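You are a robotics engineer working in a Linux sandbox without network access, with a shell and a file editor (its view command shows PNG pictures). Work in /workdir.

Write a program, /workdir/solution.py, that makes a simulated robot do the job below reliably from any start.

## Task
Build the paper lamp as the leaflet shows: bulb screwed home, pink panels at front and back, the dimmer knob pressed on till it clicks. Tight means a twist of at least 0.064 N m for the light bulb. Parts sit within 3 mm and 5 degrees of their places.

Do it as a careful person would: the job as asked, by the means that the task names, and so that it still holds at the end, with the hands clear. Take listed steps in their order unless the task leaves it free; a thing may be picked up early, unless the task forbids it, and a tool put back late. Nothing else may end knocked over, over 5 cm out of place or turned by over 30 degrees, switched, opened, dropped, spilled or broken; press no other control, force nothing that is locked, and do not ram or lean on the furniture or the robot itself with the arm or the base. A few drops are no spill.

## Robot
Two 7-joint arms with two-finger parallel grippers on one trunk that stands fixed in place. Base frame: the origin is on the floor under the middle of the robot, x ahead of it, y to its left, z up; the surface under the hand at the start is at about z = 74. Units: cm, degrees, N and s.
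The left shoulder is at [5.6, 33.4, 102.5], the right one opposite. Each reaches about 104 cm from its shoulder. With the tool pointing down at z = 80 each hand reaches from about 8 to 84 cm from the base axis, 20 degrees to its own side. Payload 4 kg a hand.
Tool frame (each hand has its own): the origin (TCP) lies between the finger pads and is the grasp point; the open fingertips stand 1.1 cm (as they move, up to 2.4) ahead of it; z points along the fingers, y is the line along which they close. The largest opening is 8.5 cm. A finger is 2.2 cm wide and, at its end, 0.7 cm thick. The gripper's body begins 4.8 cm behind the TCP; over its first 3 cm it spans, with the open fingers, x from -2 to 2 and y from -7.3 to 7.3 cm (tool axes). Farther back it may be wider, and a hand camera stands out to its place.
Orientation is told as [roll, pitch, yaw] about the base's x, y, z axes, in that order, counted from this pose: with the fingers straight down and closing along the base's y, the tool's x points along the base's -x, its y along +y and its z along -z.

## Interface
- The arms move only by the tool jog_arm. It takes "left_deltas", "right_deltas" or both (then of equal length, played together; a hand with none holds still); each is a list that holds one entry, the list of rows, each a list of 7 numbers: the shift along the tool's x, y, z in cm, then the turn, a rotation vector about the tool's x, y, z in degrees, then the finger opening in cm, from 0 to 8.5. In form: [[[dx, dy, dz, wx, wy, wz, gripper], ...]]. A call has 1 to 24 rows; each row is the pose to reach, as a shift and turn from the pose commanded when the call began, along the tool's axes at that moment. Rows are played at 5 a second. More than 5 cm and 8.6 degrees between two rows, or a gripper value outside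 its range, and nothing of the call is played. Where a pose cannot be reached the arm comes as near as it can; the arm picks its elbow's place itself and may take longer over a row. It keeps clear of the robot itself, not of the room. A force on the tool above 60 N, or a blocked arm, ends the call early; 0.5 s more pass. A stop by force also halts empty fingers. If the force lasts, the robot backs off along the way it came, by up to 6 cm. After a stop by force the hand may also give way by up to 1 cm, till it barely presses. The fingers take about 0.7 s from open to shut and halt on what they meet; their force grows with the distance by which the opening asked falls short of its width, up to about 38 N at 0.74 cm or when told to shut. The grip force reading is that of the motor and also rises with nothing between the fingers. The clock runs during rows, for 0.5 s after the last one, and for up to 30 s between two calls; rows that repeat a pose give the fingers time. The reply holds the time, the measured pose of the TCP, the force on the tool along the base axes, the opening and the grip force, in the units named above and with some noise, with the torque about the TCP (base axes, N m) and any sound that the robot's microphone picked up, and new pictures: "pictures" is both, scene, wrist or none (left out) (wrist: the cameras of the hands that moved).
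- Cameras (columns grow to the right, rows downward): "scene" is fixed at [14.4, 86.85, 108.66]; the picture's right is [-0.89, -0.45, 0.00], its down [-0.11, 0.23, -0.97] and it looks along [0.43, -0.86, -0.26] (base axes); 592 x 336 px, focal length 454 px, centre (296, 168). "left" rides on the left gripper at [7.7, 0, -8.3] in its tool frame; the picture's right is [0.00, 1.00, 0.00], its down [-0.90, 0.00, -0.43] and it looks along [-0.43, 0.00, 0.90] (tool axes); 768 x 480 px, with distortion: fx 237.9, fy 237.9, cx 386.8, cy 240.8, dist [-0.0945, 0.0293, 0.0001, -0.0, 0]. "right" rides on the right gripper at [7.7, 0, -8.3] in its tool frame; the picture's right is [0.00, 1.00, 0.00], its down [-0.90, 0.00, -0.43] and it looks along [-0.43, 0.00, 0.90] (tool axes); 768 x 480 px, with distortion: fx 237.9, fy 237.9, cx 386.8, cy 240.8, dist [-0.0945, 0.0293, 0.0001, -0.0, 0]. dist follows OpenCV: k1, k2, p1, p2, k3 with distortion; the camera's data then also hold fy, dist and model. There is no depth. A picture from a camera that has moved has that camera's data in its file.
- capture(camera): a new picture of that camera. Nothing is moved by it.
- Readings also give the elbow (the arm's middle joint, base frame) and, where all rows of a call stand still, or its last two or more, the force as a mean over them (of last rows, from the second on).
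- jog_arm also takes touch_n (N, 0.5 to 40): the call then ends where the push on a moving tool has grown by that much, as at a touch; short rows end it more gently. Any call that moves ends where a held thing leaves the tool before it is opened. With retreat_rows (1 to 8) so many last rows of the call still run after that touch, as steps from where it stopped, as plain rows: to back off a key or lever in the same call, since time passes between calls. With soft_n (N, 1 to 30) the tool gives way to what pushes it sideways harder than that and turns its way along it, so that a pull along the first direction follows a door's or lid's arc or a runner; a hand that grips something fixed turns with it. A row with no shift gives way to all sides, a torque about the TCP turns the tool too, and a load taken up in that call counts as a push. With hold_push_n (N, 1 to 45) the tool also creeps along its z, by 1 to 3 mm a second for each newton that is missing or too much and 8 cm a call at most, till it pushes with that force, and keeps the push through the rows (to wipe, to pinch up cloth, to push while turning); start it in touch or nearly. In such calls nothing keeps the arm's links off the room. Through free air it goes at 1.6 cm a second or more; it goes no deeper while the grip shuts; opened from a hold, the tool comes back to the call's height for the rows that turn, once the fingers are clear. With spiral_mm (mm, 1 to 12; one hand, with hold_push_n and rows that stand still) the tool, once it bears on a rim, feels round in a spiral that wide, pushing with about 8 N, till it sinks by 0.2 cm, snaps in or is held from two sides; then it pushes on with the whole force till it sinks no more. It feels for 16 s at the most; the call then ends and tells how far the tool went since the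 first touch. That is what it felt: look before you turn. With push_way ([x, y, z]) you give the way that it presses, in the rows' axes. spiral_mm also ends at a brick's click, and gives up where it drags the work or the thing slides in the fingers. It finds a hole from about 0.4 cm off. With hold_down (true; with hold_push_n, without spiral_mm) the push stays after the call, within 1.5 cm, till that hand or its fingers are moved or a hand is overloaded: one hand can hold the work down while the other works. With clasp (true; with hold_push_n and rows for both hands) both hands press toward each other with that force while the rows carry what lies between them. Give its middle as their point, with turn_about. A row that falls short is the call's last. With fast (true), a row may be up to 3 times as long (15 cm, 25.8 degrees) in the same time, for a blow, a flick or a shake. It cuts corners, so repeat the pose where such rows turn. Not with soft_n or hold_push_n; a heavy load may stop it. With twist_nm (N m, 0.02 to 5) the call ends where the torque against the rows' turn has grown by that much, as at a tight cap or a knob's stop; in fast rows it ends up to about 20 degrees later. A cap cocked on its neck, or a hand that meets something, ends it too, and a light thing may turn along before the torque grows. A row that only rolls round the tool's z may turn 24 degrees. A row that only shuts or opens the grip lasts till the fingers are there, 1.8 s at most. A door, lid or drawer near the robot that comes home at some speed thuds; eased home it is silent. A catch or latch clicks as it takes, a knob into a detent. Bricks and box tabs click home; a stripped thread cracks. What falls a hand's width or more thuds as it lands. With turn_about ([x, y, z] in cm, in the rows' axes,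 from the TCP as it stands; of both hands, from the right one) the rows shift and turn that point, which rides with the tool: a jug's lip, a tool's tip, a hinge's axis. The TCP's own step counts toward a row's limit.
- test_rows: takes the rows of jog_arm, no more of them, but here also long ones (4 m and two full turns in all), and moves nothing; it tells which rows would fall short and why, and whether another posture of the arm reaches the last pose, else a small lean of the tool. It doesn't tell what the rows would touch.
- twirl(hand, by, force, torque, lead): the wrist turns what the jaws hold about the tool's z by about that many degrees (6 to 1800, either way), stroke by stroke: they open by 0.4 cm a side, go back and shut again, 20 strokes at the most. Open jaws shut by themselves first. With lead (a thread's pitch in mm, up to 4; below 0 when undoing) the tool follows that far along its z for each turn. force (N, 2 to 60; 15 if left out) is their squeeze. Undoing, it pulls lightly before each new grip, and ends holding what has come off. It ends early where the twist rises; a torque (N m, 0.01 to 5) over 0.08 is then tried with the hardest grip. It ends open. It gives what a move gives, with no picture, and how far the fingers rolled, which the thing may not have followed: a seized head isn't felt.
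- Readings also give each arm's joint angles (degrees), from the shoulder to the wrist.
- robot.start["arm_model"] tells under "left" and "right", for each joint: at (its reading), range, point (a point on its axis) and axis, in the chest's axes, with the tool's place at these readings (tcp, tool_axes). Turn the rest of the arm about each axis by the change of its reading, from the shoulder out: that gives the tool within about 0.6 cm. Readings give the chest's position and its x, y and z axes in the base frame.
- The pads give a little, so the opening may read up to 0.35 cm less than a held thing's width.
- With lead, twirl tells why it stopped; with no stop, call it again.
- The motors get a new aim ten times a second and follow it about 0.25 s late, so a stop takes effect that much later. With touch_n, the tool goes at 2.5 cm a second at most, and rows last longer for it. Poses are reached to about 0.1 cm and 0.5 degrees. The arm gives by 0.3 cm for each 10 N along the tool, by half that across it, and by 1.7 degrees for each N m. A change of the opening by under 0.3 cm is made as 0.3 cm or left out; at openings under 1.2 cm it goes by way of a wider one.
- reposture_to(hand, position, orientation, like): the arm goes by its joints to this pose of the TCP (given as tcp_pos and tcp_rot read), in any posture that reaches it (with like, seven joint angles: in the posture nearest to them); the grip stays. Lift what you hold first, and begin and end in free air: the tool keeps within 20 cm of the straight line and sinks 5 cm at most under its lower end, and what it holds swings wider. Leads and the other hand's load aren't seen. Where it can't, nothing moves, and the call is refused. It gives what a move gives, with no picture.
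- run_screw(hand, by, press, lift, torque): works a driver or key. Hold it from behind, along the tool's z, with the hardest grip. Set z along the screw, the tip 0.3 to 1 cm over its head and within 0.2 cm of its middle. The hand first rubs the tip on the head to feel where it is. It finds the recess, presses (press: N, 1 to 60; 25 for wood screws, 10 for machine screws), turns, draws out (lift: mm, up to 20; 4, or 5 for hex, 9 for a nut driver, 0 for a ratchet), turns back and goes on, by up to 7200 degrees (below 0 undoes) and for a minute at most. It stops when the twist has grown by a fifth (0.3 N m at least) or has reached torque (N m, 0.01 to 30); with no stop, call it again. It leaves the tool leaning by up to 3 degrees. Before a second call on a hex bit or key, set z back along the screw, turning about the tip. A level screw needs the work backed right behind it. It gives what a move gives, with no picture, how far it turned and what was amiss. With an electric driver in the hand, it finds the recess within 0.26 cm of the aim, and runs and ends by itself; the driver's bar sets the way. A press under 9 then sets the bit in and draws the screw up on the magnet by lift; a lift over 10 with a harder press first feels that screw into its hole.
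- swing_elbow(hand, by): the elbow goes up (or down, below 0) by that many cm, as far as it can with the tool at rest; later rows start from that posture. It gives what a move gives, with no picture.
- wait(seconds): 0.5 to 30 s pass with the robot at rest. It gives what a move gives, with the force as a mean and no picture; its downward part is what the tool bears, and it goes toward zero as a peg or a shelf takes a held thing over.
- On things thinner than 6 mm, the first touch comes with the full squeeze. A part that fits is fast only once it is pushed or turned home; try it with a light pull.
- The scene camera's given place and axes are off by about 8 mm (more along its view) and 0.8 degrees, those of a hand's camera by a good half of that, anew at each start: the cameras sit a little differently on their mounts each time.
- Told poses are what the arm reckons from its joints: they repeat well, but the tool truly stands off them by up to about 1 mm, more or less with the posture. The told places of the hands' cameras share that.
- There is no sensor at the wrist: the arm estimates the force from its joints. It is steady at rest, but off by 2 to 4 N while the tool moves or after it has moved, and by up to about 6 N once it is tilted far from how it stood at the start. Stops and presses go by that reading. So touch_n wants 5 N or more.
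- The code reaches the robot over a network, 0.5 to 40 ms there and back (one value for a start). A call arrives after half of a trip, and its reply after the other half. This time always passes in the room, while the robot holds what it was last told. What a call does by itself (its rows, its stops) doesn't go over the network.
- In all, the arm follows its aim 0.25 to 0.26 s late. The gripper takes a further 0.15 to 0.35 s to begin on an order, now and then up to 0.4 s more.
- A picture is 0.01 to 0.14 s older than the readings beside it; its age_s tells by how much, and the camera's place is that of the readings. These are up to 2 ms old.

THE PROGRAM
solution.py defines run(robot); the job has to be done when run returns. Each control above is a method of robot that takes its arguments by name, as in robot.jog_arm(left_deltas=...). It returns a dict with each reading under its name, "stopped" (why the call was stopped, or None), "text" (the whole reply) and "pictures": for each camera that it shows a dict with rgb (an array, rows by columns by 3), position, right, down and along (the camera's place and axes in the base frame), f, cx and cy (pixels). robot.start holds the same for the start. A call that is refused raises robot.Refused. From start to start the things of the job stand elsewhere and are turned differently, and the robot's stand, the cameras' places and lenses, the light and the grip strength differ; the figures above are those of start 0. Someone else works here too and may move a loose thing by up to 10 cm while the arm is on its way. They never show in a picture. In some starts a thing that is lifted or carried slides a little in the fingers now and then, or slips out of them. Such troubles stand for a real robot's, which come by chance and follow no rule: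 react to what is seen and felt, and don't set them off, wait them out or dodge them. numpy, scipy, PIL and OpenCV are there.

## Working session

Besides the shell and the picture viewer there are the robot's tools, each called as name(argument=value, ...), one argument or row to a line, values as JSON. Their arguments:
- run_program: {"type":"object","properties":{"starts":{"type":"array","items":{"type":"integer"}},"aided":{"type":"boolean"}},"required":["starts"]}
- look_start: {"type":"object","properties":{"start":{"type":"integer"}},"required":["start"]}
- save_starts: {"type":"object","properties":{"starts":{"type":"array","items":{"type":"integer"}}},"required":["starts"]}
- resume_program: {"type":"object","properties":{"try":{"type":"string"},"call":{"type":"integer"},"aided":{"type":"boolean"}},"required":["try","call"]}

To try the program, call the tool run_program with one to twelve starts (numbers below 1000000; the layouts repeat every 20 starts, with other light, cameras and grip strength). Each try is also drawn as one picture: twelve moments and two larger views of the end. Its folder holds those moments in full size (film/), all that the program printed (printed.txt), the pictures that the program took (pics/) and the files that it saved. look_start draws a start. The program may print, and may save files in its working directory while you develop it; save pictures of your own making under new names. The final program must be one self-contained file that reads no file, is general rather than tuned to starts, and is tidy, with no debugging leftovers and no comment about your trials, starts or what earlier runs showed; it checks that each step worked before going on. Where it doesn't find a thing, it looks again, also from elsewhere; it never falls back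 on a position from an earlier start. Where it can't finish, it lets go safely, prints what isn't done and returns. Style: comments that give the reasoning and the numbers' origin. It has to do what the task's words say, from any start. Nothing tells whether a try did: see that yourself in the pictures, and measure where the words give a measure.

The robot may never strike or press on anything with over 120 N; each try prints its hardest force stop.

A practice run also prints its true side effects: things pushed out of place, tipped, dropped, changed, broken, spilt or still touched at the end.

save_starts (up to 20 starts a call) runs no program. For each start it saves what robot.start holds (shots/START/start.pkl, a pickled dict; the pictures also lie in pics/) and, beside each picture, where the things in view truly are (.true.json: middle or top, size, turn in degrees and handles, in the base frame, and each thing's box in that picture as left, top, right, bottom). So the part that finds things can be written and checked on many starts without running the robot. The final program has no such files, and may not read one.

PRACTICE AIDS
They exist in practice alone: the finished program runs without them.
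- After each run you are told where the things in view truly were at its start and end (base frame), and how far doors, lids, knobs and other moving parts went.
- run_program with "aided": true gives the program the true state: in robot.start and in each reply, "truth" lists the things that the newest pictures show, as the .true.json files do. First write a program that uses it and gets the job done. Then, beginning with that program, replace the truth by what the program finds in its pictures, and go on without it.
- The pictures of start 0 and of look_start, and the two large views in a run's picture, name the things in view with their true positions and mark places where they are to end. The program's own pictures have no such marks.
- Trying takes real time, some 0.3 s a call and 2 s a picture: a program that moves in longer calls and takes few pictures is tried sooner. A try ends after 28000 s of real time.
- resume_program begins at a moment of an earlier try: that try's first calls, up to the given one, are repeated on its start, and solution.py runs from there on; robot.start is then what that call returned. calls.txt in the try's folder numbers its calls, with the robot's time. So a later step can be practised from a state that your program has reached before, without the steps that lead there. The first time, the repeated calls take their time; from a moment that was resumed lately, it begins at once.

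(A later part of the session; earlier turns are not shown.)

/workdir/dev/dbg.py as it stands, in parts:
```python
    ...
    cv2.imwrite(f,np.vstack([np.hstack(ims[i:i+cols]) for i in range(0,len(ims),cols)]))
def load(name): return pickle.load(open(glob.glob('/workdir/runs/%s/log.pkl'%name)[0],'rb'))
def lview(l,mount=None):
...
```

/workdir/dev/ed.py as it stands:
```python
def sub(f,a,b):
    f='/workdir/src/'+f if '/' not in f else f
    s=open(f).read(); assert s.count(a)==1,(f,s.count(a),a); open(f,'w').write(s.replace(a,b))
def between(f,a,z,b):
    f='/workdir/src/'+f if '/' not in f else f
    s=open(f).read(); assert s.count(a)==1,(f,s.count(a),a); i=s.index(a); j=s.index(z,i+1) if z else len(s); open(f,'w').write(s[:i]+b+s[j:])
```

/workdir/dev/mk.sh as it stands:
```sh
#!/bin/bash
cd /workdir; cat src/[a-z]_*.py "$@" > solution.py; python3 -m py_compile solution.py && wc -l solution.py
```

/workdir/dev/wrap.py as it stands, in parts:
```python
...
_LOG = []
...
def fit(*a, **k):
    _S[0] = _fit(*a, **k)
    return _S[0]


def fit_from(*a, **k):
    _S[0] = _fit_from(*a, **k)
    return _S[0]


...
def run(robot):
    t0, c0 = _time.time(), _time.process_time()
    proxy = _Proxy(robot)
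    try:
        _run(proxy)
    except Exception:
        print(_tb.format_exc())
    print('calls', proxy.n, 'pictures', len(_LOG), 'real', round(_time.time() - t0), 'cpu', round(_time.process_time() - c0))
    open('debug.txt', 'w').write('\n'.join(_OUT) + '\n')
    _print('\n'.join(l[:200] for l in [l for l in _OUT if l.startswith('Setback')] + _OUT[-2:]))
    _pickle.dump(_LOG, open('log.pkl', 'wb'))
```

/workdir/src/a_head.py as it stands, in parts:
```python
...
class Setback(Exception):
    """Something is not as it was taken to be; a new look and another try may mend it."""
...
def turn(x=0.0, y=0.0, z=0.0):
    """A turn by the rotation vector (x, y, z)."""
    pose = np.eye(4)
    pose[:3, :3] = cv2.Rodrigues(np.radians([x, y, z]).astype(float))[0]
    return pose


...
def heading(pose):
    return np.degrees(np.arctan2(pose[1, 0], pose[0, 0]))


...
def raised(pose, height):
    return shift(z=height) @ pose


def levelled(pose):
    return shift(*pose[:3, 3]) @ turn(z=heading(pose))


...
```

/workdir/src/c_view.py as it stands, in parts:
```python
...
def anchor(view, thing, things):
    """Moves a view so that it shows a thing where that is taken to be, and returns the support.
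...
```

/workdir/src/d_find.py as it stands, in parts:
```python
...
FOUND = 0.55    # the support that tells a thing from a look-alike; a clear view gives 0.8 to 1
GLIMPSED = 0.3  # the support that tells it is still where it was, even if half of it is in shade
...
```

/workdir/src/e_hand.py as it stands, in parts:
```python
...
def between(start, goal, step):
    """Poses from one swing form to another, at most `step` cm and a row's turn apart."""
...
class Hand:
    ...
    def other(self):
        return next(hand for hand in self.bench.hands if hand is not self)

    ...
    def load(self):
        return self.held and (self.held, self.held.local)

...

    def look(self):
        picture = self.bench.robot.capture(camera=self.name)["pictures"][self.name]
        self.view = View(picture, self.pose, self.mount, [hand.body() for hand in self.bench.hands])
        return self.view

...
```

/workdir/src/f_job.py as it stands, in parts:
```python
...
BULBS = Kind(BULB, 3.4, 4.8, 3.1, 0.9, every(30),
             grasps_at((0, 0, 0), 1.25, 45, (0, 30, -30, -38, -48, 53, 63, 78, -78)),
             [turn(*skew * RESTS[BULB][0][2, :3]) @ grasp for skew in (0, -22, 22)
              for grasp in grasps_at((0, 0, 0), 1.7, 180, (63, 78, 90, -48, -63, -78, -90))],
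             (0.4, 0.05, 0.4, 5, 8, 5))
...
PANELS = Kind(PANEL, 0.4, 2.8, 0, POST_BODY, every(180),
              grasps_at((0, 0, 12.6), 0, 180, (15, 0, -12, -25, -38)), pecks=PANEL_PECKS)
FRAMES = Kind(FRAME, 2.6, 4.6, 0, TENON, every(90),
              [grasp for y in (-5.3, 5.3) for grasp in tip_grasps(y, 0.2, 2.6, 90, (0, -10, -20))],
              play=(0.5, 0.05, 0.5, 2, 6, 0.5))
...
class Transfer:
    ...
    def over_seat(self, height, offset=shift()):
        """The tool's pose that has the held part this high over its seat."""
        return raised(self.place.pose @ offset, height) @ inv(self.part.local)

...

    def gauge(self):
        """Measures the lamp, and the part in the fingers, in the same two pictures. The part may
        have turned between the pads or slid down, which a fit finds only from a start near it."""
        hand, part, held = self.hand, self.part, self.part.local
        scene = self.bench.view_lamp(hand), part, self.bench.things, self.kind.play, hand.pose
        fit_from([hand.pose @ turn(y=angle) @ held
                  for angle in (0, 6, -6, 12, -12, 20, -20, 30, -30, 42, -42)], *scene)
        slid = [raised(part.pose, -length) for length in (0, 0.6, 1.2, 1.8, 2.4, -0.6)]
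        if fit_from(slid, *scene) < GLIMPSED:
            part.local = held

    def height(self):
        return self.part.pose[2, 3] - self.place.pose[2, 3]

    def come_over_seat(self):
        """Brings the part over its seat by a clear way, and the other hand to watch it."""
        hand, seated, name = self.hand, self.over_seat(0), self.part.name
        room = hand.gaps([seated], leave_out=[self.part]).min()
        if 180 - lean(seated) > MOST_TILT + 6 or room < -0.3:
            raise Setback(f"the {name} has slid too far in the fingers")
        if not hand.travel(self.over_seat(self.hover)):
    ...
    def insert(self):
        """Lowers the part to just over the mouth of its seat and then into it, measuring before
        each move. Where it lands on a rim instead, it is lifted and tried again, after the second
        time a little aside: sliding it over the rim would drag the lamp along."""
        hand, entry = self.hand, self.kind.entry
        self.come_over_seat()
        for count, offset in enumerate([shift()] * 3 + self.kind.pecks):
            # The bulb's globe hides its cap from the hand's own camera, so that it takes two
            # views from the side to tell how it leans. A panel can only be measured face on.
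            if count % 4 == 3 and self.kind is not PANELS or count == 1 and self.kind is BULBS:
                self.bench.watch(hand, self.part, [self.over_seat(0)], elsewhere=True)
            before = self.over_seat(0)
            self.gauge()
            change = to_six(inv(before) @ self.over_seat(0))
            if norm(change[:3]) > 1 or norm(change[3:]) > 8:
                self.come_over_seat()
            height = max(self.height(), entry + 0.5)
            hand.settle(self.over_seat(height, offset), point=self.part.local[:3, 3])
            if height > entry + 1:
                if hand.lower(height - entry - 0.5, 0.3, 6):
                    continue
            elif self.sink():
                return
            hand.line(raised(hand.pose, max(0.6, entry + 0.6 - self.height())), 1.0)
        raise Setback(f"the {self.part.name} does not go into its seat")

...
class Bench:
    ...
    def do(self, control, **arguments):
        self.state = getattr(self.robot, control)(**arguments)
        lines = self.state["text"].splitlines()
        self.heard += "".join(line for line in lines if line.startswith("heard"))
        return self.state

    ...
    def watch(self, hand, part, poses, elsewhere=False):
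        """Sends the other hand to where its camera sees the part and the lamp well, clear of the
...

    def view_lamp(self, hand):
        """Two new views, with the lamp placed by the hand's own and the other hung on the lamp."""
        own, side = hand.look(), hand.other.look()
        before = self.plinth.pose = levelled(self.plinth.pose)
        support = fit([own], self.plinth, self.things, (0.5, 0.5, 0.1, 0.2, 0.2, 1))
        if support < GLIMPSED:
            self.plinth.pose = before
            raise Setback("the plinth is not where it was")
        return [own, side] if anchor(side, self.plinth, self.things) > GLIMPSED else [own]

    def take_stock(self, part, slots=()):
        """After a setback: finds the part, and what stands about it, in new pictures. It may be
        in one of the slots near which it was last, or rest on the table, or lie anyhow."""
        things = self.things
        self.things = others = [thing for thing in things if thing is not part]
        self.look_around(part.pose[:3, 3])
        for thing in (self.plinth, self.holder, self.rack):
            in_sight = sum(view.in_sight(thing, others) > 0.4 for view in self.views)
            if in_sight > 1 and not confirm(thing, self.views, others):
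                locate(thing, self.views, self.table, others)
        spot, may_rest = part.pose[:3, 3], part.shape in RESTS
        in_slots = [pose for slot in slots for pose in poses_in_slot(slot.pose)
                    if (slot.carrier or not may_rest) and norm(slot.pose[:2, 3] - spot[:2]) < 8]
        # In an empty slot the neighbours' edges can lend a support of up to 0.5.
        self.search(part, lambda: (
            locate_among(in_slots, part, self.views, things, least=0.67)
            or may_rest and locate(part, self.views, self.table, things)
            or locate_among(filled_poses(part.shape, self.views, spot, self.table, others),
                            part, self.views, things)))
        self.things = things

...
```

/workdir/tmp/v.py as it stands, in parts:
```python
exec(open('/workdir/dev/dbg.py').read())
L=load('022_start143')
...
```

run_program(
  starts=[143,167,160,147],
  aided=true,
)

```text
start 143: the program ran to its end; ended at 145 s after 131 calls; force stops 0; side effects: none; picture: runs/023_start143/film.png
truly, at the start (base frame, cm): grooved post middle [67.1, 26.2, 83.2], turned -88.0 degrees; grooved post middle [67.2, 21.0, 83.2], turned -88.0 degrees; grooved post middle [67.4, 15.8, 83.2], turned -88.0 degrees; grooved post middle [67.6, 10.6, 83.2], turned -88.0 degrees; pink lamp panel middle [65.1, -31.8, 81.5], turned -24.0 degrees; white lamp panel middle [63.1, -36.3, 81.5], turned -24.0 degrees; pink lamp panel middle [61.2, -40.5, 81.5], turned -24.0 degrees; white lamp panel middle [59.2, -45.1, 81.5], turned -24.0 degrees; top frame middle [40.2, 11.0, 74.6], turned 5.0 degrees; lamp lid middle [54.4, 29.5, 75.6], turned -153.0 degrees; light bulb middle [67.8, 5.0, 77.7], turned -88.0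 degrees; dimmer knob middle [38.6, -26.6, 74.8], turned -23.0 degrees; lamp plinth middle [50.9, -10.0, 76.2], turned -90.0 degrees; panel holder middle [62.1, -38.4, 75.3], turned -114.0 degrees; lamp leaflet middle [85.1, -0.2, 87.3], turned -95.0 degrees; post holder middle [67.4, 15.7, 75.1], turned -88.0 degrees
truly, at the end (base frame, cm): grooved post middle [67.1, 26.2, 83.2], turned -88.0 degrees; grooved post middle [67.2, 21.0, 83.2], turned -88.0 degrees; grooved post middle [67.4, 15.8, 83.2], turned -88.0 degrees; grooved post middle [67.6, 10.6, 83.2], turned -88.0 degrees; pink lamp panel middle [65.1, -31.8, 81.5], turned -24.0 degrees; white lamp panel middle [63.1, -36.3, 81.5], turned -24.0 degrees; pink lamp panel middle [61.2, -40.5, 81.5], turned -24.0 degrees; white lamp panel middle [59.2, -45.1, 81.5], turned -24.0 degrees; top frame middle [40.2, 11.0, 74.6], turned 5.0 degrees; lamp lid middle [54.4, 29.5, 75.6], turned -153.0 degrees; light bulb middle [67.8, 5.0, 77.7], turned -88.0 degrees; dimmer knob middle [38.6, -26.6, 74.8], turned -23.0 degrees; panel holder middle [62.1, -38.4, 75.3], turned -114.0 degrees; lamp plinth middle [50.9, -10.0, 76.2], turned -90.0 degrees; post holder middle [67.4, 15.7, 75.1], turned -88.0 degrees
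left 0 True [-0.82 -0.11  1.23  0.04  0.05 -0.15] [ 52.91 -10.11  76.61   0.14]
   told [-0.01  0.01 -0.    0.   -0.   -0.  ] seen [-0.    0.01  0.01  0.01  0.11  0.02]
   told [-0.01 -0.   -0.02 -0.    0.   -0.  ] seen [-0.04 -0.03 -0.01  0.01 -0.02 -0.04]
   told [-0.07 -0.05 -0.1   0.02 -0.08 -0.16] seen [ 0.03 -0.07  0.13 -0.14  0.24  0.1 ]
   told [ 0.03  0.02 -0.   -0.    0.   -0.  ] seen [-0.1   0.01 -0.03 -0.02 -0.09 -0.03]
left 1 True [-0.8  -0.12  1.18 -0.11  0.04 -0.3 ] [ 52.87 -10.06  76.59   0.33]
left 0 True [-0.69 -0.09  1.16 -0.01 -0.27  0.04] [ 52.92 -10.07  76.64  -0.13]
left 1 True [-0.73 -0.06  1.19 -0.04 -0.18 -0.04] [ 52.91 -10.04  76.58  -0.03]
right 0 True [ 0.02  0.15  0.14 -0.25  0.17  0.29] [52.92 -9.91 76.36 -0.26]
right 1 True [ 0.1   0.22 -0.16 -0.39  0.08  0.13] [ 52.82 -10.03  76.58  -0.19]
right 0 True [ 0.02  0.38 -0.07 -0.11  0.37 -0.06] [ 52.94 -10.01  76.57   0.2 ]
right 1 True [ 0.01  0.23 -0.12 -0.34  0.33 -0.31] [ 52.85 -10.05  76.53   0.31]

start 167: the program ran to its end; ended at 156 s after 130 calls; force stops 0; side effects: none; picture: runs/023_start167/film.png
truly, at the start (base frame, cm): grooved post middle [60.6, 33.0, 83.2], turned -89.0 degrees; grooved post middle [60.7, 27.8, 83.2], turned -89.0 degrees; grooved post middle [60.7, 22.6, 83.2], turned -89.0 degrees; grooved post middle [60.8, 17.4, 83.2], turned -89.0 degrees; pink lamp panel middle [50.3, -24.1, 81.5], turned 15.0 degrees; white lamp panel middle [51.6, -28.9, 81.5], turned 15.0 degrees; pink lamp panel middle [52.9, -33.3, 81.5], turned 15.0 degrees; white lamp panel middle [54.2, -38.1, 81.5], turned 15.0 degrees; top frame middle [40.5, 20.9, 74.6], turned 168.0 degrees; lamp lid middle [40.5, 40.4, 75.6], turned 10.0 degrees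; light bulb middle [51.9, 20.3, 75.4], turned -145.0 degrees; dimmer knob middle [39.9, -19.6, 74.8], turned -92.0 degrees; lamp plinth middle [50.9, 0.0, 76.2], turned -90.0 degrees; panel holder middle [52.2, -31.1, 75.3], turned -75.0 degrees; post holder middle [60.7, 22.5, 75.1], turned -89.0 degrees; lamp leaflet middle [83.8, -3.4, 87.3], turned -91.0 degrees
truly, at the end (base frame, cm): grooved post middle [60.6, 33.0, 83.2], turned -89.0 degrees; grooved post middle [60.7, 27.8, 83.2], turned -89.0 degrees; grooved post middle [60.7, 22.6, 83.2], turned -89.0 degrees; grooved post middle [60.8, 17.4, 83.2], turned -89.0 degrees; pink lamp panel middle [50.3, -24.1, 81.5], turned 15.0 degrees; white lamp panel middle [51.6, -28.9, 81.5], turned 15.0 degrees; pink lamp panel middle [52.9, -33.3, 81.5], turned 15.0 degrees; white lamp panel middle [54.2, -38.1, 81.5], turned 15.0 degrees; top frame middle [40.5, 20.9, 74.6], turned 168.0 degrees; lamp lid middle [40.5, 40.4, 75.6], turned 10.0 degrees; light bulb middle [51.9, 20.3, 75.4], turned -145.0 degrees; dimmer knob middle [39.9, -19.6, 74.8], turned -92.0 degrees; panel holder middle [52.2, -31.1, 75.3], turned -75.0 degrees; post holder middle [60.7, 22.5, 75.1], turned -89.0 degrees
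left 0 True [-0.41  0.13  0.56 -0.66 -0.04  0.25] [53.02 -0.1  76.4  -0.18]
   told [-0.01  0.    0.02 -0.   -0.   -0.  ] seen [ 0.   -0.01  0.    0.04  0.   -0.01]
   told [-0.01 -0.01  0.    0.   -0.    0.  ] seen [ 0.01  0.02 -0.    0.06  0.07  0.  ]
   told [-0.01  0.01  0.01  0.    0.   -0.  ] seen [ 0.03  0.02 -0.02  0.06  0.04 -0.02]
   told [-0.   -0.01 -0.01 -0.    0.   -0.  ] seen [-0.   -0.01  0.   -0.02  0.02  0.01]
left 1 True [-0.45  0.29  0.46 -0.48 -0.04  0.15] [52.96 -0.07 76.51 -0.18]
left 0 True [-0.43  0.25  0.47 -0.53  0.02 -0.3 ] [52.94 -0.07 76.5   0.2 ]
left 1 True [-0.4   0.3   0.36 -0.53 -0.08 -0.05] [52.93 -0.04 76.59  0.  ]
right 0 True [ 0.11  0.03 -0.23 -0.15  0.15  0.14] [52.94 -0.   76.65  0.09]
right 1 True [ 0.21 -0.06 -0.23 -0.26 -0.23  0.53] [52.9  -0.   76.62 -0.42]
right 0 True [ 0.1  -0.04 -0.18 -0.23  0.11 -0.14] [52.95 -0.06 76.58  0.27]
right 1 True [ 0.18 -0.02 -0.17 -0.16 -0.06  0.17] [52.93 -0.01 76.56 -0.01]

start 160: the program ran to its end; ended at 173 s after 130 calls; force stops 0; side effects: none; picture: runs/023_start160/film.png
truly, at the start (base frame, cm): grooved post middle [70.1, 30.5, 83.2], turned -92.0 degrees; grooved post middle [69.9, 25.3, 83.2], turned -92.0 degrees; grooved post middle [69.7, 20.1, 83.2], turned -92.0 degrees; grooved post middle [69.5, 14.9, 83.2], turned -92.0 degrees; pink lamp panel middle [64.8, -29.5, 81.5], turned -7.0 degrees; white lamp panel middle [64.2, -34.5, 81.5], turned -7.0 degrees; pink lamp panel middle [63.6, -39.0, 81.5], turned -7.0 degrees; white lamp panel middle [62.9, -44.0, 81.5], turned -7.0 degrees; top frame middle [44.3, 16.4, 74.6], turned 113.0 degrees; lamp lid middle [45.6, 38.5, 75.6], turned -13.0 degrees; light bulb middle [57.0,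 11.5, 75.4], turned -174.0 degrees; dimmer knob middle [61.0, -22.2, 74.8], turned -132.0 degrees; lamp plinth middle [55.9, -5.0, 76.2], turned -90.0 degrees; post holder middle [69.7, 20.0, 75.1], turned -92.0 degrees; panel holder middle [63.9, -36.8, 75.3], turned -97.0 degrees
truly, at the end (base frame, cm): grooved post middle [70.1, 30.5, 83.2], turned -92.0 degrees; grooved post middle [69.9, 25.3, 83.2], turned -92.0 degrees; grooved post middle [69.7, 20.1, 83.2], turned -92.0 degrees; grooved post middle [69.5, 14.9, 83.2], turned -92.0 degrees; pink lamp panel middle [64.8, -29.5, 81.5], turned -7.0 degrees; white lamp panel middle [64.2, -34.5, 81.5], turned -7.0 degrees; pink lamp panel middle [63.6, -39.0, 81.5], turned -7.0 degrees; white lamp panel middle [62.9, -44.0, 81.5], turned -7.0 degrees; top frame middle [44.3, 16.4, 74.6], turned 113.0 degrees; lamp lid middle [45.6, 38.5, 75.6], turned -13.0 degrees; light bulb middle [57.0, 11.5, 75.4], turned -174.0 degrees; dimmer knob middle [61.0, -22.2, 74.8], turned -132.0 degrees; panel holder middle [63.9, -36.8, 75.3], turned -97.0 degrees; post holder middle [69.7, 20.0, 75.1], turned -92.0 degrees; lamp plinth middle [55.9, -5.0, 76.2], turned -90.0 degrees
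left 0 True [-0.18 -0.02 -0.45 -0.39  0.84 -1.17] [57.78 -5.14 76.56  0.87]
   told [-0.01 -0.01  0.02 -0.   -0.    0.  ] seen [-0.01 -0.02 -0.   -0.03 -0.22 -0.  ]
   told [ 0.01  0.   -0.02  0.   -0.   -0.  ] seen [-0.03 -0.02  0.01 -0.07  0.02 -0.01]
   told [-0.03 -0.02 -0.01 -0.09  0.02 -0.2 ] seen [-0.02  0.06  0.    0.14  0.05  0.01]
   told [ 0.   -0.02  0.   -0.    0.    0.  ] seen [ 0.   -0.   -0.    0.01  0.03  0.  ]
left 1 True [-0.05  0.27 -0.45  0.13  0.19 -0.06] [57.91 -5.05 76.55 -0.35]
left 0 True [-0.14  0.15 -0.57 -0.23  0.62 -0.85] [57.8  -5.05 76.65  0.6 ]
left 1 True [-0.05  0.26 -0.4   0.15  0.19  0.04] [57.92 -5.06 76.5  -0.47]
right 0 True [ 0.16  0.08 -0.95 -0.15 -0.81  0.32] [57.95 -5.01 76.61 -0.25]
right 1 True [ 0.09  0.04 -0.9  -0.11 -0.69  0.05] [57.93 -5.03 76.52  0.04]
right 0 True [-0.    0.18 -0.8   0.14 -0.3  -0.27] [58.04 -4.99 76.5   0.48]
right 1 True [ 0.08  0.09 -0.88 -0.02 -0.67  0.22] [57.95 -5.03 76.53 -0.08]

start 147: the program ran to its end; ended at 167 s after 131 calls; force stops 0; side effects: none; picture: runs/023_start147/film.png
truly, at the start (base frame, cm): grooved post middle [60.6, 33.0, 83.2], turned -89.0 degrees; grooved post middle [60.7, 27.8, 83.2], turned -89.0 degrees; grooved post middle [60.7, 22.6, 83.2], turned -89.0 degrees; grooved post middle [60.8, 17.4, 83.2], turned -89.0 degrees; pink lamp panel middle [50.3, -24.1, 81.5], turned 15.0 degrees; white lamp panel middle [51.6, -28.9, 81.5], turned 15.0 degrees; pink lamp panel middle [52.9, -33.3, 81.5], turned 15.0 degrees; white lamp panel middle [54.2, -38.1, 81.5], turned 15.0 degrees; top frame middle [40.5, 20.9, 74.6], turned 168.0 degrees; lamp lid middle [40.5, 40.4, 75.6], turned 10.0 degrees; light bulb middle [51.9, 20.3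, 75.4], turned -145.0 degrees; dimmer knob middle [39.9, -19.6, 74.8], turned -92.0 degrees; lamp plinth middle [50.9, 0.0, 76.2], turned -90.0 degrees; post holder middle [60.7, 22.5, 75.1], turned -89.0 degrees; panel holder middle [52.2, -31.1, 75.3], turned -75.0 degrees; lamp leaflet middle [83.8, -3.4, 87.3], turned -91.0 degrees
truly, at the end (base frame, cm): grooved post middle [60.6, 33.0, 83.2], turned -89.0 degrees; grooved post middle [60.7, 27.8, 83.2], turned -89.0 degrees; grooved post middle [60.7, 22.6, 83.2], turned -89.0 degrees; grooved post middle [60.8, 17.4, 83.2], turned -89.0 degrees; pink lamp panel middle [50.3, -24.1, 81.5], turned 15.0 degrees; white lamp panel middle [51.6, -28.9, 81.5], turned 15.0 degrees; pink lamp panel middle [52.9, -33.3, 81.5], turned 15.0 degrees; white lamp panel middle [54.2, -38.1, 81.5], turned 15.0 degrees; top frame middle [40.5, 20.9, 74.6], turned 168.0 degrees; lamp lid middle [40.5, 40.4, 75.6], turned 10.0 degrees; light bulb middle [51.9, 20.3, 75.4], turned -145.0 degrees; dimmer knob middle [39.9, -19.6, 74.8], turned -92.0 degrees; panel holder middle [52.2, -31.1, 75.3], turned -75.0 degrees; post holder middle [60.7, 22.5, 75.1], turned -89.0 degrees
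left 0 True [-0.09 -0.31  0.49 -0.27  0.09 -0.03] [52.96 -0.02 76.56 -0.21]
   told [-0.    0.01  0.01 -0.04 -0.1   0.1 ] seen [-0.02  0.01  0.    0.13  0.08 -0.1 ]
   told [ 0.04 -0.02 -0.   -0.09 -0.04 -0.09] seen [-0.01 -0.02  0.    0.12  0.04  0.1 ]
   told [ 0.01  0.04 -0.01 -0.05 -0.03 -0.08] seen [-0.01 -0.03  0.01  0.03 -0.04  0.05]
   told [ 0.01 -0.02 -0.1   0.09 -0.21 -0.08] seen [-0.   -0.04  0.02 -0.02 -0.07  0.02]
left 1 True [-0.12 -0.32  0.48 -0.26  0.26 -0.42] [52.92 -0.05 76.55  0.21]
left 0 True [-0.12 -0.35  0.46 -0.4   0.23 -0.2 ] [52.94 -0.02 76.57  0.03]
left 1 True [-0.12 -0.23  0.46 -0.19  0.19 -0.33] [52.94 -0.02 76.6   0.08]
right 0 True [-0.03 -0.03 -0.49 -0.48 -0.04  0.19] [52.8   0.02 76.65 -0.66]
right 1 True [ 0.02 -0.04 -0.36 -0.4   0.02 -0.53] [52.88 -0.   76.51 -0.03]
right 0 True [ 0.02 -0.05 -0.27 -0.36  0.09 -0.67] [52.92  0.03 76.45  0.16]
right 1 True [ 0.05 -0.05 -0.34 -0.42 -0.06 -0.36] [52.89  0.01 76.51 -0.22]
```

```bash
cd /workdir && cat > tmp/e.py <<'EOF'
exec(open('/workdir/dev/ed.py').read())
sub('e_hand.py','''    def look(self):
''','''    def look(self):
        """A new view. After a move the arm still creeps by up to 0.1 cm, so it rests first."""
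        self.bench.do("wait", seconds=0.5)
''')
between('f_job.py','    def gauge(self):','    def height(self):','''    def gauge(self):
        """Measures the lamp, and the part in the fingers, in the same pictures. The part may have
        turned between the pads or slid down, which a fit finds only from a start near it."""
        hand, part, held = self.hand, self.part, self.part.local
        views = self.bench.view_lamp(hand)
        if self.kind is BULBS:
            # The globe hides the neck from the hand's own camera, so that it takes two views
            # from the side to tell how the bulb leans.
            self.bench.watch(hand, part, [self.over_seat(0)], elsewhere=True)
            views += self.bench.view_lamp(hand)[1:]
        scene = views, part, self.bench.things, self.kind.play, hand.pose
        fit_from([hand.pose @ turn(y=angle) @ held
                  for angle in (0, 6, -6, 12, -12, 20, -20, 30, -30, 42, -42)], *scene)
        slid = [raised(part.pose, -length) for length in (0, 0.6, 1.2, 1.8, 2.4, -0.6)]
        if fit_from(slid, *scene) < GLIMPSED:
            part.local = held
        if self.kind is BULBS:      # it is round, so a turn about its axis is only the fit's noise
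            part.local = part.local @ turn(z=-heading(inv(held) @ part.local))

''')
sub('f_job.py','''            # The bulb's globe hides its cap from the hand's own camera, so that it takes two
            # views from the side to tell how it leans. A panel can only be measured face on.
            if count % 4 == 3 and self.kind is not PANELS or count == 1 and self.kind is BULBS:
''','''            if count % 4 == 3 and self.kind is not PANELS:      # a panel only shows face on
''')
between('f_job.py','    def view_lamp(self, hand):','    def take_stock','''    def view_lamp(self, hand):
        """Two new views, with the lamp placed by the hand's own and the other hung on the lamp.
        The top frame hides the lamp from the hand that holds it; then the other view is first
        hung on the frame, and helps to place the lamp."""
        own, side, things = hand.look(), hand.other.look(), self.things
        helps = (hand.held is self.frame
                 and fit([own], self.frame, things, FRAMES.play, hand.pose) > FOUND
                 and anchor(side, self.frame, things) > GLIMPSED)
        before = self.plinth.pose = levelled(self.plinth.pose)
        spread = 0.5, 0.5, 0.1, 0.2, 0.2, 1
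        if fit([own, side] if helps else [own], self.plinth, things, spread) < GLIMPSED:
            self.plinth.pose = before
            raise Setback("the plinth is not where it was")
        return [own, side] if anchor(side, self.plinth, things) > GLIMPSED else [own]

''')
sub('/workdir/dev/wrap.py',"""    _pickle.dump(_LOG, open('log.pkl', 'wb'))""","""    for i in range(0, len(_LOG), 40):
        _pickle.dump(_LOG[i:i + 40], open('log%02d.pkl' % (i // 40), 'wb'))""")
sub('/workdir/dev/dbg.py',"""def load(name): return pickle.load(open(glob.glob('/workdir/runs/%s/log.pkl'%name)[0],'rb'))""","""def load(name): return [l for f in sorted(glob.glob('/workdir/runs/%s/log*.pkl'%name)) for l in pickle.load(open(f,'rb'))]""")
EOF
python3 tmp/e.py && dev/mk.sh dev/wrap.py; df -h /workdir | tail -1; du -sh runs
```

```text
1884 solution.py
/dev/vda        252G  2.8G   79G   4% /
1.3G	runs
```

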